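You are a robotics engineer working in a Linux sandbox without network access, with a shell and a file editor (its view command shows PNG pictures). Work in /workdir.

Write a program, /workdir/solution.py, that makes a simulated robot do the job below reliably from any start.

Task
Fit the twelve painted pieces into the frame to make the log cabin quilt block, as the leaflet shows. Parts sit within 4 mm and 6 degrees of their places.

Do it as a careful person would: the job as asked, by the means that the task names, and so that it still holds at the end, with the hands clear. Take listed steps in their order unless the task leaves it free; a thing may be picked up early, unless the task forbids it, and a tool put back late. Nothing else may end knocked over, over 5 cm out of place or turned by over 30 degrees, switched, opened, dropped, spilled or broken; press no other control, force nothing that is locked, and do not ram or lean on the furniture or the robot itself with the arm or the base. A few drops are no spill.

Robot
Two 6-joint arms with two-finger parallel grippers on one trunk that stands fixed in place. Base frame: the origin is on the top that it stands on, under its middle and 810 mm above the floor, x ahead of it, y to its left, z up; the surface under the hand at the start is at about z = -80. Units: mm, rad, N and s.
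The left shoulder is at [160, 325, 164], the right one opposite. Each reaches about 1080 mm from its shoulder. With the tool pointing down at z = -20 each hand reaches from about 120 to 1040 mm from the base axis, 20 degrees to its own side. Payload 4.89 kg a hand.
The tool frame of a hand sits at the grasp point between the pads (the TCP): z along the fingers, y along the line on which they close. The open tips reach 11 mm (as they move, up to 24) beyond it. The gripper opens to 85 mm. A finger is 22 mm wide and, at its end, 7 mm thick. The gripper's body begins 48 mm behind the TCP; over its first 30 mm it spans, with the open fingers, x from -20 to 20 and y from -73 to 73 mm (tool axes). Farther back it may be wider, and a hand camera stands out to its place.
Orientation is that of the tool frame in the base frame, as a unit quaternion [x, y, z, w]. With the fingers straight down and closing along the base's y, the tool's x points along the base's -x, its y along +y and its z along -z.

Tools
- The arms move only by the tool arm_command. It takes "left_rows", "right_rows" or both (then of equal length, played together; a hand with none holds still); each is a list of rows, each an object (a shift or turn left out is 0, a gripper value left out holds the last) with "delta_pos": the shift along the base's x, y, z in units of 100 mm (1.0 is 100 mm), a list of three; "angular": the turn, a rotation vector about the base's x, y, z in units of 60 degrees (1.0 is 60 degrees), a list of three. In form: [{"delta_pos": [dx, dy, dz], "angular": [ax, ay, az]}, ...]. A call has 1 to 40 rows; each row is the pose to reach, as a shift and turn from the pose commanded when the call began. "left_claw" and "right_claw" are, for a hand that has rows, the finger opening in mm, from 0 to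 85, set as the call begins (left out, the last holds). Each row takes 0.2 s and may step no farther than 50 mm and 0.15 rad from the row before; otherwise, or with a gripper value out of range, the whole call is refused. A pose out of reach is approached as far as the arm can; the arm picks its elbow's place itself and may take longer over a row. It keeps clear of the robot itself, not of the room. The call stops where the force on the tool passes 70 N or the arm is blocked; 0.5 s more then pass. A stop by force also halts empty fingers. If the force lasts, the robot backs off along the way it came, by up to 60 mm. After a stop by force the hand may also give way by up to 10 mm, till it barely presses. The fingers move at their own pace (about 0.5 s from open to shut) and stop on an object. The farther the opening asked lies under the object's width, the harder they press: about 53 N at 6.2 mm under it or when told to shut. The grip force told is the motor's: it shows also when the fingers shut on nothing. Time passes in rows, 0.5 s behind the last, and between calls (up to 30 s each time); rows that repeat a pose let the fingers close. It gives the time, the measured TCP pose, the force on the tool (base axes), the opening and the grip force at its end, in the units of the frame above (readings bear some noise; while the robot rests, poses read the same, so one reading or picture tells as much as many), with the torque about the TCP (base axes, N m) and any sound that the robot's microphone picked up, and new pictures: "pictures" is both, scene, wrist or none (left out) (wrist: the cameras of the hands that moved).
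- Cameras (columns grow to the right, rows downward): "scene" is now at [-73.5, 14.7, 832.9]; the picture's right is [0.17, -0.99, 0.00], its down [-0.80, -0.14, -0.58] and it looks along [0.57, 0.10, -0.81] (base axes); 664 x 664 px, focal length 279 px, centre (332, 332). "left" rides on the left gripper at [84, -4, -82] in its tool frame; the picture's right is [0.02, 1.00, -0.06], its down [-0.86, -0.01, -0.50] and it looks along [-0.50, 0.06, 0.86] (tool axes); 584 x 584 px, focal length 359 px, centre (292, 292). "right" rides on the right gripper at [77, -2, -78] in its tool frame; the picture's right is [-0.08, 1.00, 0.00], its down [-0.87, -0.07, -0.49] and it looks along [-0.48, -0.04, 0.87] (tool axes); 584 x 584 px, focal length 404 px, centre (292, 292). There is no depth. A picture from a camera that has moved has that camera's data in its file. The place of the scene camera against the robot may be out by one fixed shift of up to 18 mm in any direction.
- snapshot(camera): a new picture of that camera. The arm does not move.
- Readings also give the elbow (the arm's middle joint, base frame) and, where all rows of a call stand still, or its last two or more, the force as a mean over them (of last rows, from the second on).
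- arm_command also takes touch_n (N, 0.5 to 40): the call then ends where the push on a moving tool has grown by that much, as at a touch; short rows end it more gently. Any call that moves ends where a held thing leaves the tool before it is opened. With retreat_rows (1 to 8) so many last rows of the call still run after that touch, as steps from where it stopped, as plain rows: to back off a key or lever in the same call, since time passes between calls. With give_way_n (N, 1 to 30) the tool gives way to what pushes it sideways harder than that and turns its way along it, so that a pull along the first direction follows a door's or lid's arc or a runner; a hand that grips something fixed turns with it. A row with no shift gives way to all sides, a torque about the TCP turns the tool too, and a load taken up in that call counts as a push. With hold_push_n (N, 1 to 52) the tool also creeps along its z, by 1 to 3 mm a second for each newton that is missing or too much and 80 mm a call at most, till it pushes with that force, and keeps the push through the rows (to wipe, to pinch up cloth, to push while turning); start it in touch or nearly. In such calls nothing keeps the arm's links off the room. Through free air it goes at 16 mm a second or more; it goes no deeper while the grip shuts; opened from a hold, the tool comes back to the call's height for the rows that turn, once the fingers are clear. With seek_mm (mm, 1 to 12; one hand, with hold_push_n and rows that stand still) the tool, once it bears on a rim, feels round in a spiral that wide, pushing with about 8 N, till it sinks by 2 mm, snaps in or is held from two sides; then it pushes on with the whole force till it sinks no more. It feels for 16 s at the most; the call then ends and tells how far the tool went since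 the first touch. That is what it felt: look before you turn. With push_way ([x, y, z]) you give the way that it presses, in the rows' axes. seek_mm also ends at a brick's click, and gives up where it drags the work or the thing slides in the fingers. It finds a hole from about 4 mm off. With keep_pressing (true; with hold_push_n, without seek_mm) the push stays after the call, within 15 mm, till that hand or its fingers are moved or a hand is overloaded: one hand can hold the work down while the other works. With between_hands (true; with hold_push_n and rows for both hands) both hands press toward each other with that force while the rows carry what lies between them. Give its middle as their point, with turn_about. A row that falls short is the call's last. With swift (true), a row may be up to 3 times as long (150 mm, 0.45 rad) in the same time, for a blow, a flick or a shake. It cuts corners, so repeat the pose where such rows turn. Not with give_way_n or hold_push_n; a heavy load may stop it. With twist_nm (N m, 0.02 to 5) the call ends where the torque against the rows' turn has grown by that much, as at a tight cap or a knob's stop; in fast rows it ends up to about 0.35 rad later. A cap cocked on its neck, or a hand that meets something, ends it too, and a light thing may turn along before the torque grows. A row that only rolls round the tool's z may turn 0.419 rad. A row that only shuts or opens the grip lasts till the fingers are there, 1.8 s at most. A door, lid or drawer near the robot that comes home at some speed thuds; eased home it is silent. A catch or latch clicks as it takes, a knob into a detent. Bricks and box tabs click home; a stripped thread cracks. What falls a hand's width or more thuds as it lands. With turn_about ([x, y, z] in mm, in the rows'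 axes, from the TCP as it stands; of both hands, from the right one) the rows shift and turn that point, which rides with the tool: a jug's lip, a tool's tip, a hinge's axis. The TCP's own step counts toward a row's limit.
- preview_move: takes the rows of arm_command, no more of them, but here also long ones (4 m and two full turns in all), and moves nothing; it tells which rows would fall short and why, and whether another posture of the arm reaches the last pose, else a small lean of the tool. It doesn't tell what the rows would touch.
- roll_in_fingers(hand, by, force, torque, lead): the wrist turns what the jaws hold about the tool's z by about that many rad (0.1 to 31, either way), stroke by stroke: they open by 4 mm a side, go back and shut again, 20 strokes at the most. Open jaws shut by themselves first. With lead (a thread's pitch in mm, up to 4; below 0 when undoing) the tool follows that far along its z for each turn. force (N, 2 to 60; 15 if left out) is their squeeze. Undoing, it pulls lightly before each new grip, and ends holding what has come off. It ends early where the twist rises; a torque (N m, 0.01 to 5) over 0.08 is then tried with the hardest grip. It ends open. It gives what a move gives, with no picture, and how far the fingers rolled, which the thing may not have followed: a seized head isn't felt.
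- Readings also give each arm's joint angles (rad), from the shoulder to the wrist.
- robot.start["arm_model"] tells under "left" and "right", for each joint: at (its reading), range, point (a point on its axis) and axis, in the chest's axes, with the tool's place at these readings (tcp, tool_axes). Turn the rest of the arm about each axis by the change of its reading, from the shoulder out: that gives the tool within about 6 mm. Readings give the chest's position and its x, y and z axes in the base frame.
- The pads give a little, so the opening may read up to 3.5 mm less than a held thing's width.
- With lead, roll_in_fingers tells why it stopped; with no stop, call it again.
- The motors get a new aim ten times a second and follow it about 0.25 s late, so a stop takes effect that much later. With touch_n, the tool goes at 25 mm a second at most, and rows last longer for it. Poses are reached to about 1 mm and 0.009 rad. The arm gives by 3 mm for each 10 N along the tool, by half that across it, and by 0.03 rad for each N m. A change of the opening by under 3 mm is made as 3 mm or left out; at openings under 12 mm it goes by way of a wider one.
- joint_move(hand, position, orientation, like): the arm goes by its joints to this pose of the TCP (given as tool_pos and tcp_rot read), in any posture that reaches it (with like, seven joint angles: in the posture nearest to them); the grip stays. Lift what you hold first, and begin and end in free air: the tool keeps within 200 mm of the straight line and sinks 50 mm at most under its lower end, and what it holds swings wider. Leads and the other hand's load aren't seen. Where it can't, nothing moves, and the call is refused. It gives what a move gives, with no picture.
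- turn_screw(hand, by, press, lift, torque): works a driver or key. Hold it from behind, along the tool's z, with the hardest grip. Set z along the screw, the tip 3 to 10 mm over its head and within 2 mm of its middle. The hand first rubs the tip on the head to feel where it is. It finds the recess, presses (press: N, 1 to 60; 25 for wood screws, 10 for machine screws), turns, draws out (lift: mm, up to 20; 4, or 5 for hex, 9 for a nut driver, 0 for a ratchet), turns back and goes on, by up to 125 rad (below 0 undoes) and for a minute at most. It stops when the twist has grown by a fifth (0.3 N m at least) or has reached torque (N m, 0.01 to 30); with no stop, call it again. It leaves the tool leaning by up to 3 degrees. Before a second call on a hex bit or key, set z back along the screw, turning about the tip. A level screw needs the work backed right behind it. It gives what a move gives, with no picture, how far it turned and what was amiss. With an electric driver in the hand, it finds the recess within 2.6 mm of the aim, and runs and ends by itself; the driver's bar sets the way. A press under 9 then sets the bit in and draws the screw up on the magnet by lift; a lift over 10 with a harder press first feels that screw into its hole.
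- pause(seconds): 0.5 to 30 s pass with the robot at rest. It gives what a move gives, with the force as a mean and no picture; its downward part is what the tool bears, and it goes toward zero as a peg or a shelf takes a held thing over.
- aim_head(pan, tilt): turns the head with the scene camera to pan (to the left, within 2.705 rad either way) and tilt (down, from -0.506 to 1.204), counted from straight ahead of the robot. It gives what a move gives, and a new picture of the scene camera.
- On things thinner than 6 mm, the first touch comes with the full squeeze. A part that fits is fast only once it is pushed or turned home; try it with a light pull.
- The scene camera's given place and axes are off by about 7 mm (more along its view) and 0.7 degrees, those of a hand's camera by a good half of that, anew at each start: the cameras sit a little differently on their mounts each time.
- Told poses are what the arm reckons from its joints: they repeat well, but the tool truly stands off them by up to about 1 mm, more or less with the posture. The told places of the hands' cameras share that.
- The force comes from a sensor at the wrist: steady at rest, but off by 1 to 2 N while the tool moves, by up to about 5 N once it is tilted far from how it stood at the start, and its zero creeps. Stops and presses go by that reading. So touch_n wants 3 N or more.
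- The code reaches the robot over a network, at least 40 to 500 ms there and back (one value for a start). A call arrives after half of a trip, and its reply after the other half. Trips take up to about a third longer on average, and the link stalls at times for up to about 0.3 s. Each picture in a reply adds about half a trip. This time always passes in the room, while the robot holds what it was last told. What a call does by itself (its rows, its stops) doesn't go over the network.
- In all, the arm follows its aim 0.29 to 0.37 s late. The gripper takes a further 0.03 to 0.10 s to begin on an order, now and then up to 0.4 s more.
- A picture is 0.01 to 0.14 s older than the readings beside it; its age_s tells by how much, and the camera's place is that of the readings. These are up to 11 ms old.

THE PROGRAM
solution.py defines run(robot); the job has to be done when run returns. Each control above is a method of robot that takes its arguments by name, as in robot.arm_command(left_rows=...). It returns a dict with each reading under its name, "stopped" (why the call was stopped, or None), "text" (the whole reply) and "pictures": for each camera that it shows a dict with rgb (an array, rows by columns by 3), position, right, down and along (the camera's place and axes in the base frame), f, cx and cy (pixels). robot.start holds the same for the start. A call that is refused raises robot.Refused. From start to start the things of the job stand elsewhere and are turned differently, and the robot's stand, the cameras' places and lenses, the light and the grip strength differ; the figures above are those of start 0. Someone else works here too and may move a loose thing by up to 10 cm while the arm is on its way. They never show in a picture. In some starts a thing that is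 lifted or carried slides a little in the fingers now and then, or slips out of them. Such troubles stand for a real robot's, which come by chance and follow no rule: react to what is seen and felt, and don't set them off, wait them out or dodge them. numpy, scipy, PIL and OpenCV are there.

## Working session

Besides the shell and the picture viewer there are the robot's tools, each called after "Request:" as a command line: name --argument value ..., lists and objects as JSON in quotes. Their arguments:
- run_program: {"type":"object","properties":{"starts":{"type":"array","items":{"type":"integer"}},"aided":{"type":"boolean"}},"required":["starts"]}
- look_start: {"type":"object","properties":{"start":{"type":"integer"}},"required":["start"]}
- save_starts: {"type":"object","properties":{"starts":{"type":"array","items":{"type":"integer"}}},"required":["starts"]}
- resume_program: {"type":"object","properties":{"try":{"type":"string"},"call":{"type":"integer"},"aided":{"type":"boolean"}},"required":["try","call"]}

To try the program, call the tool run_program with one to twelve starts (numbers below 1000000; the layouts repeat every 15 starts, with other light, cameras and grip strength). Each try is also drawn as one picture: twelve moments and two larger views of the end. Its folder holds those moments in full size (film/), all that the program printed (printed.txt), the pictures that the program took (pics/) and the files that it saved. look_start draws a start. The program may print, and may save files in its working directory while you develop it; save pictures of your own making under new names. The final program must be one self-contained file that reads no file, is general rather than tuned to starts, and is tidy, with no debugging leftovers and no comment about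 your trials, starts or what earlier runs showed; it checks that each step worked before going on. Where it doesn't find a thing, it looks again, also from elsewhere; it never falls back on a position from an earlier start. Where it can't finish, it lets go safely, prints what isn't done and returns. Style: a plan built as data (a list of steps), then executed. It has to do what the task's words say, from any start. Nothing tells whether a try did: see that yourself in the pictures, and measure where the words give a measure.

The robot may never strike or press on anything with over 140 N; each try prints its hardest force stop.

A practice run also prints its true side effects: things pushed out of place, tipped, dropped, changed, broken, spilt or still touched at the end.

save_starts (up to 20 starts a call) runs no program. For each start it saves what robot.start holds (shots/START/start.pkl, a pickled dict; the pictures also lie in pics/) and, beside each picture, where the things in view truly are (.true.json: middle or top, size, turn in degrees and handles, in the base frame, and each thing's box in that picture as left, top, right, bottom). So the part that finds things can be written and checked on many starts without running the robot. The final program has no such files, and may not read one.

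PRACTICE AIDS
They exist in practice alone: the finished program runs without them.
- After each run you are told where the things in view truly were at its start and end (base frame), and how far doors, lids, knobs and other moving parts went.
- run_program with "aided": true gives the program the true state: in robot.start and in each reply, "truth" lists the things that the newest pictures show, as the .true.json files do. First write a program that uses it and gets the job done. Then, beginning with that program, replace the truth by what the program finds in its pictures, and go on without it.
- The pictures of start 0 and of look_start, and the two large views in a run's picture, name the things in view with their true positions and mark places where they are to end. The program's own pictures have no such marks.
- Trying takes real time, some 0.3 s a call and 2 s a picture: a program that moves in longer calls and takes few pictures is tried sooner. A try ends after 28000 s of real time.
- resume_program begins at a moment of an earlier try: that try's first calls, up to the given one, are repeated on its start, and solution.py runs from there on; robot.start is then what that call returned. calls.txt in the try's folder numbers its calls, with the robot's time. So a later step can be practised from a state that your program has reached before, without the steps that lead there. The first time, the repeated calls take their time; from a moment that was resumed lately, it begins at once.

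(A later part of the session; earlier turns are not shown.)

Request:
run_program --starts '[28,20]' --aided true

```text
start 28: the program ran to its end; ended at 500 s after 134 calls; force stops 0; side effects: none; picture: runs/013_start28/film.png
truly, at the start (base frame, mm): painted square middle [459.0, -250.0, -66.0], turned 147.0 degrees; painted strip middle [667.0, -408.0, -66.0], turned 88.0 degrees; painted strip middle [664.0, -78.0, -66.0], turned 61.0 degrees; painted strip middle [329.0, -90.0, -66.0], turned -11.0 degrees; painted strip middle [895.0, -428.0, -66.0], turned 166.0 degrees; painted strip middle [793.0, -325.0, -66.0], turned 178.0 degrees; painted strip middle [422.0, -117.0, -66.0], turned -116.0 degrees; painted strip middle [776.0, -389.0, -66.0], turned 177.0 degrees; painted strip middle [830.0, -99.0, -66.0], turned 18.0 degrees; painted strip middle [300.0, -166.0, -66.0], turned 172.0 degrees; painted strip middle [375.0, -370.0, -66.0], turned -169.0 degrees; painted strip middle [845.0, -206.0, -66.0], turned -180.0 degrees; block leaflet middle [533.0, -552.0, 67.0], turned 180.0 degrees; block frame middle [617.0, -238.0, -58.0], turned 179.0 degrees
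truly, at the end (base frame, mm): painted square middle [586.0, -174.0, -53.0], turned 142.0 degrees; painted strip middle [620.0, -169.0, -53.0], turned 146.0 degrees; painted strip middle [646.0, -215.0, -53.0], turned 81.0 degrees; painted strip middle [572.0, -199.0, -42.0], turned 46.0 degrees; painted strip middle [895.0, -428.0, -66.0], turned 166.0 degrees; painted strip middle [793.0, -325.0, -66.0], turned 178.0 degrees; painted strip middle [422.0, -117.0, -66.0], turned -116.0 degrees; painted strip middle [776.0, -389.0, -66.0], turned 177.0 degrees; painted strip middle [830.0, -99.0, -66.0], turned 18.0 degrees; painted strip middle [300.0, -166.0, -66.0], turned 172.0 degrees; painted strip middle [375.0, -370.0, -66.0], turned -169.0 degrees; painted strip middle [845.0, -206.0, -66.0], turned -180.0 degrees; block leaflet middle [533.0, -552.0, 67.0], turned 180.0 degrees
[88] The long light blue strip: the arm was held up: stopped in row 11 (right hand): the held thing left the tool; the commanded pose is now the measured one.
[134] Stopped: the long light blue strip is nowhere to be seen. Not done: fit the long light blue strip, fit the short cream strip, fit the long cream strip, fit the short blue strip, fit the long blue strip, fit the short grey strip, fit the long grey strip, fit the short navy strip, fit the long navy strip, take the hand away.
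cpu 119

start 20: the program ran to its end; ended at 858 s after 279 calls; force stops 0; side effects: none; picture: runs/013_start20/film.png
truly, at the start (base frame, mm): painted square middle [618.0, -107.0, -66.0], turned 114.0 degrees; painted strip middle [598.0, -178.0, -66.0], turned -21.0 degrees; painted strip middle [707.0, -85.0, -66.0], turned -132.0 degrees; painted strip middle [420.0, -198.0, -66.0], turned 171.0 degrees; painted strip middle [964.0, -343.0, -66.0], turned 37.0 degrees; painted strip middle [848.0, -454.0, -66.0], turned 178.0 degrees; painted strip middle [491.0, -322.0, -66.0], turned -171.0 degrees; painted strip middle [967.0, -409.0, -66.0], turned 178.0 degrees; painted strip middle [1020.0, -218.0, -66.0], turned -140.0 degrees; painted strip middle [463.0, -124.0, -66.0], turned 18.0 degrees; painted strip middle [578.0, -260.0, -66.0], turned -172.0 degrees; painted strip middle [939.0, -179.0, -64.0], turned -89.0 degrees; block leaflet middle [674.0, -592.0, 50.0], turned 178.0 degrees; block frame middle [782.0, -276.0, -58.0], turned 175.0 degrees
truly, at the end (base frame, mm): painted square middle [758.0, -260.0, -53.0], turned 85.0 degrees; painted strip middle [772.0, -236.0, -53.0], turned -5.0 degrees; painted strip middle [808.0, -251.0, -53.0], turned -95.0 degrees; painted strip middle [780.0, -286.0, -53.0], turned 175.0 degrees; painted strip middle [732.0, -257.0, -53.0], turned 85.0 degrees; painted strip middle [774.0, -210.0, -53.0], turned 175.0 degrees; painted strip middle [833.0, -253.0, -53.0], turned -95.0 degrees; painted strip middle [777.0, -311.0, -53.0], turned 175.0 degrees; painted strip middle [706.0, -254.0, -53.0], turned 85.0 degrees; painted strip middle [776.0, -185.0, -53.0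], turned -5.0 degrees; painted strip middle [858.0, -255.0, -53.0], turned -95.0 degrees; painted strip middle [776.0, -336.0, -53.0], turned -5.0 degrees; block frame middle [781.0, -275.0, -58.0], turned 175.0 degrees; block leaflet middle [674.0, -592.0, 50.0], turned 178.0 degrees
[67] The long light blue strip: it isn't where it was.
[279] The block is complete.
cpu 117
```

```bash
cd /workdir && ls && cat mk.sh && wc -l src/*.py && cat src/a_head.py src/b_arm.py
```

```text
collect.py
dev_tail.py
ed.py
fits.pkl
lib0.py
mk.sh
mont.py
off.py
pics
plotl.py
pv.py
runs
shots
solution.py
src
start0
summ.py
t1.py
t10.py
t11.py
t12.py
t13.py
t14.py
t15.py
t16.py
t17.py
t18.py
t19.py
t2.py
t3.py
t4.py
t5.py
t6.py
t7.py
t8.py
t9.py
truth.py
v
#!/bin/bash
cd /workdir; for f in src/*.py; do cat $f; echo; echo; done | head -n -2 > solution.py
if [ "$1" = final ]; then sed -i '/^ *DEBUG(/d' solution.py; else cat dev_tail.py >> solution.py; fi
python3 -c "import solution" && wc -l solution.py
  182 src/a_head.py
  151 src/b_arm.py
  154 src/c_view.py
  170 src/d_frame.py
  239 src/e_things.py
   44 src/f_grip.py
  374 src/g_job.py
 1314 total
"""Fits the twelve painted pieces into the frame to make the log cabin block.

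One hand finds the frame, calibrates its camera on it and surveys the pieces. Round by round, as the
leaflet shows, it takes each piece by its top edge, slides it against the growing block and sets it down.
Lengths are in mm and angles in rad. Sizes of the kit are nominal and are multiplied by the measured scale.
"""
from dataclasses import dataclass, replace
from itertools import chain, islice, product

import cv2
import numpy as np
from scipy import ndimage
from scipy.spatial.transform import Rotation

UNIT, PLAY, THICK, BEVEL = 24.0, 0.5, 18.0, 0.3
RIM_IN, RIM_OUT, JIG_OUT = 84.6, 102.0, 115.0       # half widths
RIM_TOP, TABLE_TOP = 7.0, -13.0                     # heights over the frame's floor
FINGER = 22.0                                       # a finger's width
ROUGH_TOP = -45.0                                   # about where the centre square's top is, before it is measured
HIGH = 270.0                                        # a TCP height that clears everything on the table

UP = np.array([0.0, 0.0, 1.0])
EAST, SOUTH, WEST, NORTH = (1, 0), (0, -1), (-1, 0), (0, 1)     # in the frame, with its hanger to the north


@dataclass(frozen=True)
class Piece:
    name: str
    units: int      # its length
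    blue: bool
    side: tuple     # the side of the block that it is laid against
    slot: tuple     # its middle, in units from the centre square


PIECES = [
    Piece("white square", 1, False, EAST, (1, 0)),
    Piece("white strip", 2, False, SOUTH, (0.5, -1)),
    Piece("short light blue strip", 2, True, WEST, (-1, -0.5)),
    Piece("long light blue strip", 3, True, NORTH, (0, 1)),
    Piece("short cream strip", 3, False, EAST, (2, 0)),
    Piece("long cream strip", 4, False, SOUTH, (0.5, -2)),
    Piece("short blue strip", 4, True, WEST, (-2, -0.5)),
    Piece("long blue strip", 5, True, NORTH, (0, 2)),
    Piece("short grey strip", 5, False, EAST, (3, 0)),
    Piece("long grey strip", 6, False, SOUTH, (0.5, -3)),
    Piece("short navy strip", 6, True, WEST, (-3, -0.5)),
    Piece("long navy strip", 7, True, NORTH, (0, 3)),
]


class Trouble(Exception):
    """Something did not work, and may be tried again."""


class Impossible(Exception):
    """The job can't be finished."""


# ---------------------------------------------------------------- geometry

def turn(vector):
    return cv2.Rodrigues(np.asarray(vector, float))[0]


def turn_vector(matrix):
    return Rotation.from_matrix(matrix).as_rotvec()


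def unit(v):
    return v / np.maximum(np.linalg.norm(v, axis=-1, keepdims=True), 1e-9)


def heading(angle):
    return np.array([np.cos(angle), np.sin(angle), 0.0])


def bearing(v):
    return np.arctan2(v[1], v[0])


def wrap(angle, period=2 * np.pi):
    return (angle + period / 2) % period - period / 2


def swing(a, b):
    """The shortest turn, as a vector, that takes direction a to direction b."""
    axis = np.cross(a, b)
    return unit(axis) * np.arctan2(np.linalg.norm(axis), a @ b)


@dataclass(frozen=True)
class Pose:
    at: np.ndarray
    axes: np.ndarray

    def world(self, points):
        return np.asarray(points, float) @ self.axes.T + self.at

    def local(self, points):
        return (points - self.at) @ self.axes

    def shifted(self, by):
        return replace(self, at=self.at + by)

    def carries(self, other):
        """A pose given in this one's axes, in the base frame."""
        return replace(other, at=self.world(other.at), axes=self.axes @ other.axes)

    def sees(self, other):
        """A pose given in the base frame, in this one's axes."""
        return replace(other, at=self.local(other.at), axes=self.axes.T @ other.axes)

    def holder(self, load):
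        """Where the tool stands when a load, given in the tool's axes, is in this pose."""
        axes = self.axes @ load.axes.T
        return Pose(self.at - axes @ load.at, axes)

    def turned(self, vector):
        """Turned about its own axes."""
        return replace(self, axes=self.axes @ turn(vector))


@dataclass(frozen=True)
class Box(Pose):
    """A cuboid with x along its length and z up."""
    half: np.ndarray

    @property
    def top(self):
        return self.world([0, 0, self.half[2]])

    @property
    def tilt(self):
        return np.arccos(min(1.0, self.axes[2, 2]))

    def corners(self):
        return self.world(np.array(list(product((-1, 1), repeat=3))) * self.half)

    def footprint(self, margin=0.0):
        """Points that cover its underside and a margin around it."""
        x, y = self.half[:2] + margin
        return self.world(list(product(np.linspace(-x, x, 15), np.linspace(-y, y, 5), [-self.half[2]])))

    def distance(self, points):
        """How far points lie outside; below zero inside."""
        beyond = np.abs(self.local(points)) - self.half
        return np.linalg.norm(np.maximum(beyond, 0), axis=-1) + np.minimum(beyond.max(-1), 0)

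    def hides(self, eye, points):
        """Which of the points the box hides from the eye."""
        start = self.local(points)
        ray = self.local(eye) - start + 1e-9
        a, b = (-self.half - start) / ray, (self.half - start) / ray
        return np.maximum(np.minimum(a, b).max(-1), 0) < np.maximum(a, b).min(-1)


def between(a, b, share):
    return Pose(a.at + share * (b.at - a.at), turn(share * turn_vector(b.axes @ a.axes.T)) @ a.axes)


def hand_axes(yaw, lean=(0.0, 0.0, 0.0)):
    """The tool pointing down with its camera looking toward yaw, then leant by a turn vector."""
    return turn(lean) @ turn(UP * yaw) @ np.diag([-1.0, 1.0, -1.0])


def yaw_and_lean(axes):
    lean = swing(-UP, axes[:, 2])
    return bearing(turn(-lean) @ -axes[:, 0]), lean


def tip_reach(opening):
    """How far the finger tips stand beyond the TCP."""
    return np.interp(opening, [0, 15, 25, 35, 50, 65, 75, 85], [23.7, 24.0, 23.7, 22.9, 20.9, 17.4, 14.3, 10.7])


def gripper_outline(opening):
    """Corners of cross sections through the gripper, in the tool's axes, by finger and from the tip back."""
    pad, tip = opening / 2, tip_reach(opening)
    cuts = [(11, pad, pad + 7, tip), (11, pad, pad + 12, tip - 8), (11, pad, pad + 16, tip - 16),
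            (13, pad, pad + 20, tip - 38), (20, pad, pad + 29, tip - 44), (20, pad / 3, 65, -52),
            (29, 0, 65, -56), (37, 0, 65, -85)]
    return np.array([[[(s * x, side * y, z) for y in ys for s in (-1, 0, 1)] for x, *ys, z in cuts] for side in (-1, 1)])
# ---------------------------------------------------------------- the arm

class Arm:
    """One arm: what it can reach without touching the leaflet, and its moves."""

    def __init__(self, robot, side):
        self.robot, self.side, self.reply = robot, side, robot.start
        model = robot.start["arm_model"][side]
        joints, across = np.array(model["point"]), np.array(model["axis"][1])
        self.base = joints[0] + robot.start["chest position"]
        self.links = [np.linalg.norm(np.cross(joints[i + 1] - joints[i], across)) for i in (2, 3)]
        self.links.append(abs((joints[6] - joints[5]) @ model["axis"][5]))
        self.offsets = [(joints[i] - joints[0]) @ across for i in (1, 4, 5)]
        self.hand_length = abs((model["tcp"] - joints[5]) @ model["axis"][6])
        self.aim = self.pose
        self.mount = np.zeros(8)    # the camera's shift and turn against its given place, and the hand's tilt
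        self.leaflet = None
        self.load = None            # the held piece, in the tool's axes

    def reading(self, name):
        return self.reply[f"{self.side}_{name}"]

    @property
    def pose(self):
        return Pose(np.array(self.reading("tool_pos")), Rotation.from_quat(self.reading("tcp_rot")).as_matrix())

    def posture(self, pose):
        """The arm's heading, the wrist's roll and balls (x, y, z, radius) around the arm; None out of reach."""
        upper, fore, wrist = self.links
        tool = pose.axes[:, 2]
        hub = pose.at - self.hand_length * tool
        radius = np.linalg.norm((hub - self.base)[:2])
        if radius < 230:
            return None
        swivel = bearing(hub - self.base) - np.arcsin(self.offsets[2] / radius)
        ahead, across = heading(swivel), heading(swivel + np.pi / 2)
        link = unit(np.cross(tool, across))
        knuckle = hub - wrist * link - self.offsets[2] * across
        span = np.linalg.norm(knuckle - self.base)
        roll = np.arctan2(np.cross(link, pose.axes[:, 0]) @ tool, -link @ pose.axes[:, 0])
        if not 170 < span < upper + fore - 4 or abs(roll) > 2.97:
            return None
        rise = np.arctan2((knuckle - self.base)[2], (knuckle - self.base) @ ahead)
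        rise += np.arccos((upper ** 2 + span ** 2 - fore ** 2) / (2 * upper * span))
        elbow = self.base + upper * (np.cos(rise) * ahead + np.sin(rise) * UP)
        rods = [(self.base + self.offsets[0] * across, elbow + self.offsets[0] * across, 62, 8),
                (elbow, elbow + self.offsets[0] * across, 68, 3),
                (elbow + self.offsets[1] * across, knuckle + self.offsets[1] * across, 46, 12),
                (knuckle - 0.15 * self.offsets[2] * across, knuckle + self.offsets[2] * across, 50, 5),
                (hub - (wrist + 25) * link, hub, 50, 4),
                (hub - 25 * tool, pose.world([0, 0, -90]), 46, 6),
                (pose.world([0, -48, -55]), pose.world([0, 48, -55]), 27, 4),
                (pose.world([0, -22, -5]), pose.world([0, 22, -5]), 18, 3),
                (pose.world([50, 0, -105]), pose.world([88, 0, -92]), 34, 2)]
        balls = np.vstack([np.linspace([*a, size], [*b, size], n) for a, b, size, n in rods])
        return swivel, roll, balls

    def room(self, pose):
        """The arm's least distance to the leaflet and to the tables; below zero where the pose won't do."""
        posture = self.posture(pose)
        if posture is None:
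            return -1.0
        centres, sizes = posture[2][:, :3], posture[2][:, 3]
        ground = np.where(np.linalg.norm((centres - self.base)[:, :2], axis=1) < 260, 0.0, ROUGH_TOP - 10)
        room = 3 * np.delete(centres[:, 2] - sizes - ground, np.s_[-9:-2]).min()
        if self.leaflet is not None:
            room = min(room, (self.leaflet.distance(centres) - sizes).min())
            if self.load is not None:
                room = min(room, self.leaflet.distance(pose.carries(self.load).corners()).min() + 8)
        return room

    def line(self, start, goal, step=40.0):
        """Poses from start to goal, easing in and out, rolling the way that the wrist allows."""
        (yaw, lean), (end_yaw, end_lean) = yaw_and_lean(start.axes), yaw_and_lean(goal.axes)
        a, b = self.posture(start), self.posture(goal)
        rolled = b[0] + b[1] - a[0] - a[1] if a and b else 0.0
        by = rolled + wrap(end_yaw - yaw - rolled)
        count = max(np.linalg.norm(goal.at - start.at) / step, (abs(by) + np.linalg.norm(end_lean - lean)) / 0.14)
        paces = [0.4] + [1.0] * int(count + 0.2) + [0.4] if count > 0.4 else [1.0]
        return [Pose(start.at + t * (goal.at - start.at), hand_axes(yaw + t * by, lean + t * (end_lean - lean)))
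                for t in np.cumsum(paces) / sum(paces)]

    def play(self, poses, claw=None, picture=False, **options):
        """Runs through the poses and settles. Tells whether the arm got to the end unstopped."""
        poses = poses + poses[-1:]
        if claw is not None:
            options[f"{self.side}_claw"] = float(claw)
        while poses:
            count = 40
            if any(np.linalg.norm(turn_vector(p.axes @ self.aim.axes.T)) > 2.9 for p in poses[:40]):
                count = 20
            batch, poses = poses[:count], poses[count:]
            options[f"{self.side}_rows"] = [
                {"delta_pos": ((p.at - self.aim.at) / 100).tolist(),
                 "angular": (turn_vector(p.axes @ self.aim.axes.T) / (np.pi / 3)).tolist()} for p in batch]
            self.reply = self.robot.arm_command(pictures="wrist" if picture and not poses else "none", **options)
            self.aim = self.stopped_at([self.aim, *batch]) if self.reply["stopped"] else batch[-1]
            astray = np.linalg.norm(self.pose.at - self.aim.at) > 6
            self.aim = between(self.aim, self.pose, 1.0 if astray else 0.15)
            if astray or self.reply["stopped"]:
                return False
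        return True

    def stopped_at(self, path):
        """After a stop, the commanded pose is the one on the path nearest to the tool."""
        at = self.pose.at
        steps = [(a, b, b.at - a.at) for a, b in zip(path, path[1:])]
        nearest = [between(a, b, np.clip((at - a.at) @ way / max(way @ way, 1e-9), 0, 1)) for a, b, way in steps]
        return min(nearest, key=lambda pose: np.linalg.norm(pose.at - at))

    def move(self, *goals, step=40.0, **options):
        poses = [self.aim]
        for goal in goals:
            poses += self.line(poses[-1], goal, step)
        return self.play(poses[1:], **options)

    def feel(self, *goals, step=3.0, force=4.0):
        """Moves slowly until the hand touches something. Tells whether it did."""
        return not self.move(*goals, step=step, touch_n=force)

    def set_claw(self, opening, **options):
        self.play([self.aim] * 3, claw=opening, **options)

    def travel(self, goal, hub, **options):
        """Goes to a pose in free air: straight if that is clear, else by way of the hub, where it may turn."""
        start = self.aim
        upright = [hand_axes(yaw_and_lean(pose.axes)[0]) for pose in (start, goal)]
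        ways = [[]]
        for at in (hub, hub + 100 * UP):
            ways += [[Pose(at, goal.axes)], [Pose(at, start.axes)], [Pose(at, axes) for axes in upright],
                     [Pose(at, hand_axes(bearing(hub - self.base)))]]
        wanted = min(self.room(start), self.room(goal), 23.0) - 3
        best = None
        for way in ways:
            stops = [start, *way, goal]
            poses = [pose for a, b in zip(stops, stops[1:]) for pose in self.line(a, b)]
            room = min(self.room(pose) for pose in poses)
            if best is None or room > best[0]:
                best = room, poses
            if room >= max(wanted, 0):
                break
        if best[0] < min(wanted, 0):
            raise Trouble("no clear way for the arm")
        if not self.play(best[1], **options):
            raise Trouble(f"the arm was held up: {self.reply['stopped']}")

    def view(self):
        """The hand camera's picture of this moment."""
        if self.side not in self.reply["pictures"]:
            self.play([self.aim], picture=True)
        return View(self.reply["pictures"][self.side], self.mount, self.pose, self.reading("width"))
```

```bash
cd /workdir && cat src/c_view.py src/d_frame.py
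```

```text
# ---------------------------------------------------------------- pictures and edges

TINT = np.float32([[-0.35, 0, 0.35], [-0.5, 1, -0.5]]).T                    # from log colour to blueness and greenness
VIVID = np.float32([[0.58, 0.58, 0.58], [-1.6, 0, 1.6], [-1.2, 2.4, -1.2]]).T     # stresses hue, which has less grain


def sample(image, pixels):
    """An image's values at pixel positions of any shape."""
    flat = pixels.reshape(-1, 2).astype(np.float32)
    rows = np.pad(flat, ((0, 1024 - len(flat) % 1024), (0, 0))).reshape(-1, 1024, 2)
    values = cv2.remap(image, rows, None, cv2.INTER_LINEAR, borderMode=cv2.BORDER_REPLICATE)
    return values.reshape(-1, *image.shape[2:])[:len(flat)].reshape(pixels.shape[:-1] + image.shape[2:])


class View:
    """A picture, with the place that it was taken from."""

    def __init__(self, shot, mount=np.zeros(8), tool=None, opening=0.0):
        self.mount, self.tool, self.opening = mount, tool, opening
        self.mask = self.masked_for = None
        self.given = Pose(np.array(shot["position"]), np.stack([shot["right"], shot["down"], shot["along"]], 1))
        self.focal, self.centre = shot["f"], np.array([shot["cx"], shot["cy"]]) - 0.5
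        rgb = cv2.GaussianBlur(shot["rgb"].astype(np.float32), (0, 0), 0.7)
        self.rgb = rgb * np.float32(100 / np.percentile(rgb, 75))
        self.log = np.log(self.rgb + 8)
        self.tint = np.log(cv2.GaussianBlur(self.rgb, (0, 0), 1.2) + 4) @ TINT
        self.vivid = self.rgb @ VIVID
        self.grain = np.median(np.linalg.norm(np.diff(cv2.blur(self.vivid, (1, 5)), axis=1), axis=-1))

    def camera(self, mount=None):
        mount = self.mount if mount is None else mount
        camera = self.given.carries(Pose(mount[:3], turn(mount[3:6])))
        if self.tool is None:
            return camera
        return Pose(self.tool.at, turn([*mount[6:], 0])).carries(camera.shifted(-self.tool.at))

    def project(self, points, mount=None):
        local = self.camera(mount).local(points)
        return local[..., :2] / np.maximum(local[..., 2:], 1.0) * self.focal + self.centre

    def on_level(self, pixels, z):
        """The points at height z that show at these pixels."""
        camera = self.camera()
        flat = (pixels - self.centre) / self.focal
        rays = np.concatenate([flat, np.ones_like(flat[..., :1])], -1) @ camera.axes.T
        return camera.at + rays * (z - camera.at[2]) / np.minimum(rays[..., 2:], -1e-3)

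    def past_gripper(self):
        """A mask of the pixels that the gripper doesn't hide."""
        mask = np.ones(self.rgb.shape[:2], np.float32)
        if self.tool is not None:
            for cuts in gripper_outline(self.opening):
                for corners in np.concatenate([cuts[:-1], cuts[1:]], axis=1):
                    pixels = self.project(self.tool.world(corners))
                    cv2.fillConvexPoly(mask, cv2.convexHull(pixels.round().astype(np.int32)), 0.0)
        return cv2.erode(mask, np.ones((7, 7)), borderValue=0)

    def shows(self, points, others=()):
        """Which of the points are in the picture, and hidden by neither the gripper nor these boxes."""
        if self.masked_for != tuple(self.mount):
            self.mask, self.masked_for = self.past_gripper(), tuple(self.mount)
        shown, eye = sample(self.mask, self.project(points)) > 0.99, self.camera().at
        for other in others:
            shown &= ~replace(other, half=other.half - 0.8).hides(eye, points)
        return shown

    def looks_down_on(self, point):
        return unit(self.camera().at - point)[2] > 0.57

    def colour(self, points):
        """The logarithms of red, green and blue at these points."""
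        return sample(self.log, self.project(points))

    def across(self, points, tangents):
        """The pixels of points on edges, and the edges' normals in the picture."""
        pixels = self.project(points)
        return pixels, unit(self.project(points + tangents) - pixels)[..., ::-1] * [1, -1]

    def contrast(self, points, tangents, width=1.2):
        """The step in colour across edges at these points."""
        pixels, normals = self.across(points, tangents)
        return sample(self.log, pixels + width * normals) - sample(self.log, pixels - width * normals)

    def find_edges(self, points, tangents, reach):
        """The strongest edge within so many pixels of each point: its pixel, its normal and whether there is one."""
        pixels, normals = self.across(points, tangents)
        offsets = np.arange(-reach - 1, reach + 1.01, 0.5)
        grid = pixels[:, None] + offsets[:, None] * normals[:, None]
        along = (normals[:, ::-1] * [1, -1])[:, None]
        profile = np.mean([sample(self.vivid, grid + s * along) for s in (-2, -1, 0, 1, 2)], 0)
        slope = np.linalg.norm(profile[:, 2:] - profile[:, :-2], axis=-1)
        peaks = (slope[:, 1:-1] >= slope[:, :-2]) & (slope[:, 1:-1] > slope[:, 2:])
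        merit = peaks * slope[:, 1:-1] * np.exp(-0.7 * (offsets[2:-2] / reach) ** 2)
        rows, best = np.arange(len(points)), merit.argmax(1) + 1
        before, peak, after = (slope[rows, best + i] for i in (-1, 0, 1))
        offset = offsets[best + 1] + 0.25 * (before - after) / np.minimum(before - 2 * peak + after, -1e-6)
        return pixels + offset[:, None] * normals, normals, (merit.max(1) > 0) & (peak > 2.5 * self.grain)


def solve(misses, guess, centre, spread, scale):
    """Robust least squares of misses in pixels, with a Gaussian prior on the unknowns."""
    x = np.array(guess, float)
    for _ in range(3):
        miss = misses(x)
        slopes = np.stack([(misses(x + step) - miss) / 1e-3 for step in np.diag(spread * 1e-3)], 1)
        weighted = slopes.T / (1 + (miss / scale) ** 2) ** 2 / (1 + scale) ** 2
        x -= spread * np.linalg.solve(weighted @ slopes + np.eye(len(x)), weighted @ miss + (x - centre) / spread)
    return x


def fit_edges(views, edges, pixels_of, guess, spread, reaches, centre=None):
    """Draws a model onto the edges in the pictures.

    edges(x, view) gives the model's visible edge points: as keys, as points and their tangents.
    pixels_of(x, view, keys) tells where they show. Returns the unknowns and the share of points on an edge.
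    """
    x, spread = np.array(guess, float), np.array(spread, float)
    centre = x.copy() if centre is None else centre
    for reach in reaches:
        found, count = [], 0
        for view in views:
            keys, points, tangents = edges(x, view)
            if len(keys):
                pixels, normals, good = view.find_edges(points, tangents, reach)
                found.append((view, keys[good], pixels[good], normals[good]))
                count += len(keys)
        if not found:
            return x, 0.0

        def misses(trial):
            return np.concatenate([((pixels_of(trial, v, k) - p) * n).sum(1) for v, k, p, n in found])

        x = solve(misses, x, centre, spread, reach / 2)
    return x, (np.abs(misses(x)) < 1.0).sum() / count


def level_grid(centre, reach, step, z):
    offsets = np.arange(-reach, reach + step / 2, step)
    x, y = np.meshgrid(centre[0] + offsets, centre[1] + offsets, indexing="ij")
    return np.stack([x, y, np.full_like(x, z)], -1)


def ring(image, radius, count=16):
    """For each pixel, the image's values on a circle around it."""
    return np.stack([ndimage.shift(image, np.round(radius * heading(a)[:2]), order=0, mode="nearest")
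                     for a in np.arange(count) * 2 * np.pi / count])


def peaks_of(score, grid, least, apart, count):
    score, found = score.copy(), []
    while len(found) < count and score.max() > least:
        found.append(grid[np.unravel_index(score.argmax(), score.shape)])
        score[np.linalg.norm(grid - found[-1], axis=-1) < apart] = least
    return found
# ---------------------------------------------------------------- the frame

YELLOW, WARM = np.array([0.5, 0.5, -1.0]), np.array([1.0, -0.5, -0.5])


def piece_half(units, scale=1.0, on_side=False):
    half = np.array([UNIT * units - PLAY, UNIT - PLAY, THICK]) * scale / 2
    return half[[0, 2, 1]] if on_side else half


@dataclass(frozen=True)
class Frame(Pose):
    """The middle of the frame's floor, with y toward the hanger."""
    scale: float

    def point(self, nominal):
        return self.world(np.asarray(nominal, float) * self.scale)

    def level(self, nominal):
        return self.at[2] + nominal * self.scale

    def box(self, middle, half):
        return Box(self.point(middle), self.axes, np.array(half) * self.scale)

    @property
    def centre_square(self):
        return self.box([0, 0, THICK / 2], piece_half(1))

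    def slot(self, piece):
        """The piece in its place, with y pointing away from the centre."""
        box = self.box([*np.multiply(piece.slot, UNIT), THICK / 2], piece_half(piece.units))
        return box.turned(UP * (bearing(piece.side) - np.pi / 2))

    def solids(self):
        """The centre square, the floor, the rim, the jig and the hanger."""
        def slab(x, y, half_x, half_y, top):
            return self.box([x, y, (top + TABLE_TOP) / 2], [half_x, half_y, (top - TABLE_TOP) / 2])

        middle, half = (RIM_OUT + RIM_IN) / 2, (RIM_OUT - RIM_IN) / 2
        rim = [slab(x * middle, y * middle, half if x else RIM_OUT, half if y else RIM_OUT, RIM_TOP)
               for x, y in (EAST, SOUTH, WEST, NORTH)]
        return [self.centre_square, *rim, slab(0, 0, JIG_OUT, JIG_OUT, 0), slab(0, JIG_OUT, 14, 13, -4)]


def frame_edges():
    """Points and tangents on the top edges of the rim and of the centre square."""
    points, tangents = [], []
    for half, z, count in ((RIM_OUT, RIM_TOP, 24), (RIM_IN, RIM_TOP, 24),
                           ((UNIT - PLAY) / 2 - BEVEL, THICK - BEVEL, 8)):
        for angle in np.arange(4) * np.pi / 2:
            along = heading(angle + np.pi / 2)
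            points += [half * (heading(angle) + t * along) + z * UP for t in np.linspace(-0.8, 0.8, count)]
            tangents += [along] * count
    return np.array(points), np.array(tangents)


def likely_frames(view):
    """Places in a scene picture that look like a wooden square with a yellow dot, the best first."""
    step = 8.0
    grid = level_grid([700, 0], 1000, step, ROUGH_TOP - 15)
    colour = view.colour(grid)
    warm, bright = colour @ WARM, colour @ [0.5, 0.5, -0.7]
    inside = np.concatenate([ring(warm, 40 / step), ring(warm, 80 / step)])
    square = np.percentile(inside, 20, axis=0) - np.percentile(ring(warm, 175 / step), 70, axis=0)
    dot = bright - np.percentile(ring(bright, 45 / step), 85, axis=0)
    ahead = view.shows(grid) & (grid[..., 0] > 250) & (grid[..., 0] < 1150)
    return peaks_of(np.minimum(square, dot) * ahead, grid, 0.08, 200, 3)


def find_centre_square(view, near, reach):
    """Where a hand camera shows a yellow square with a blue drop, the best first."""
    grid = level_grid(near, reach, 1.0, near[2])
    yellow = ndimage.gaussian_filter(view.colour(grid) @ YELLOW, 1.0)
    around = np.percentile(ring(yellow, 8.5), 25, axis=0)
    score = np.minimum(around - yellow, 2 * (around - np.median(ring(yellow, 30), axis=0)))
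    return peaks_of(score * view.shows(grid), grid, 0.25, 30, 3)


def find_frame(view, near):
    """The frame as one picture shows it, up to quarter turns; None if it isn't there."""
    points, tangents = frame_edges()
    best, merit = None, 0.55
    for top in find_centre_square(view, near, 300):
        for yaw, scale in product(np.radians(np.arange(0, 90, 1.0)), np.arange(0.84, 1.17, 0.015)):
            frame = Frame(top - THICK * scale * UP, turn(yaw * UP), scale)
            steps = np.linalg.norm(view.contrast(frame.point(points), tangents @ frame.axes.T, 2.5), axis=-1)
            score = np.minimum(steps / 0.4, 1).mean()
            if score > merit:
                best, merit = frame, score
    return best


def frame_from(x):
    return Frame(x[:3], turn(x[3] * UP), x[4])


def align_camera(frame, views, tops, mount):
    """A first estimate of the camera's mount, from the centre square as seen with the hand turned several ways."""
    pixels = [view.project(top) for view, top in zip(views, tops)]

    def misses(x):
        return 3 * np.concatenate([view.project(x[:3], x[3:]) - p for view, p in zip(views, pixels)])

    guess = np.r_[frame.centre_square.top, mount]
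    x = solve(misses, guess, guess, np.r_[50, 50, 8, MOUNT_SPREAD] * 50, 50)
    mount[:] = x[3:]
    return frame.shifted(x[:3] - guess[:3])


MOUNT_SPREAD = np.array([4, 4, 6, 0.007, 0.007, 0.007, 0.003, 0.003])


def fit_frame(frame, views, mount, reaches, top=None):
    """Fits the frame and the camera's mount to the pictures. top: the centre square's height, once felt."""
    points, tangents = frame_edges()
    points = points - THICK * UP

    def edges(x, view):
        trial = frame_from(x)
        shown = view.shows(trial.point(points))
        return points[shown], trial.point(points[shown]), tangents[shown] @ trial.axes.T

    def pixels_of(x, view, keys):
        return view.project(frame_from(x).point(keys), x[5:])

    x = np.r_[frame.centre_square.top, bearing(frame.axes[:, 0]), frame.scale, mount]
    centre = np.r_[x[:2], ROUGH_TOP if top is None else top, x[3], 1.0, np.zeros(8)]
    spread = np.r_[50, 50, 10 if top is None else 0.02, 0.3, 0.1, MOUNT_SPREAD]
    for reach in reaches:
        x, share = fit_edges(views, edges, pixels_of, x, spread, [reach], centre)
        mount[:] = x[5:]
    return frame_from(x).shifted(-THICK * x[4] * UP), share


def follow_frame(frame, views, others):
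    """The frame as it shows from close by, past the boxes that hide parts of it."""
    points, tangents = frame_edges()

    def moved(x):
        return frame.shifted(x[:3]).turned(x[3] * UP)

    def edges(x, view):
        trial = moved(x)
        shown = view.shows(trial.point(points), others)
        return points[shown], trial.point(points[shown]), tangents[shown] @ trial.axes.T

    x, share = fit_edges(views, edges, lambda x, view, keys: view.project(moved(x).point(keys)),
                         np.zeros(4), [1.5, 1.5, 0.03, 0.01], [6, 4, 3, 2])
    if share < 0.5:
        raise Trouble("the frame isn't where it was")
    return moved(x)


def face_hanger(frame, views):
    """The frame with its y axis toward the hanger, a brass tab with a hole."""
    tab = np.array([[x, y, -5] for x in (-10, 10) for y in (116, 120, 124)], float)
    hole, beside = tab * [0.1, 0, 1] + [0, 116, 0], tab * [2, 1, 1]
    turned = [frame.turned(UP * quarter * np.pi / 2) for quarter in range(4)]
    scores = []
    for trial in turned:
        signs = [0.0]
        for view in views:
            if view.shows(trial.point(beside)).all():
                brass, dark, table = (view.colour(trial.point(points)) for points in (tab, hole, beside))
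                signs.append(min(np.median((brass - table) @ YELLOW), np.median((brass - dark)[:, 0])))
        scores.append(np.median(signs))
    second, best = np.argsort(scores)[-2:]
    if scores[best] < max(0.12, 2 * scores[second]):
        raise Trouble("the hanger doesn't show")
    return turned[best]
```

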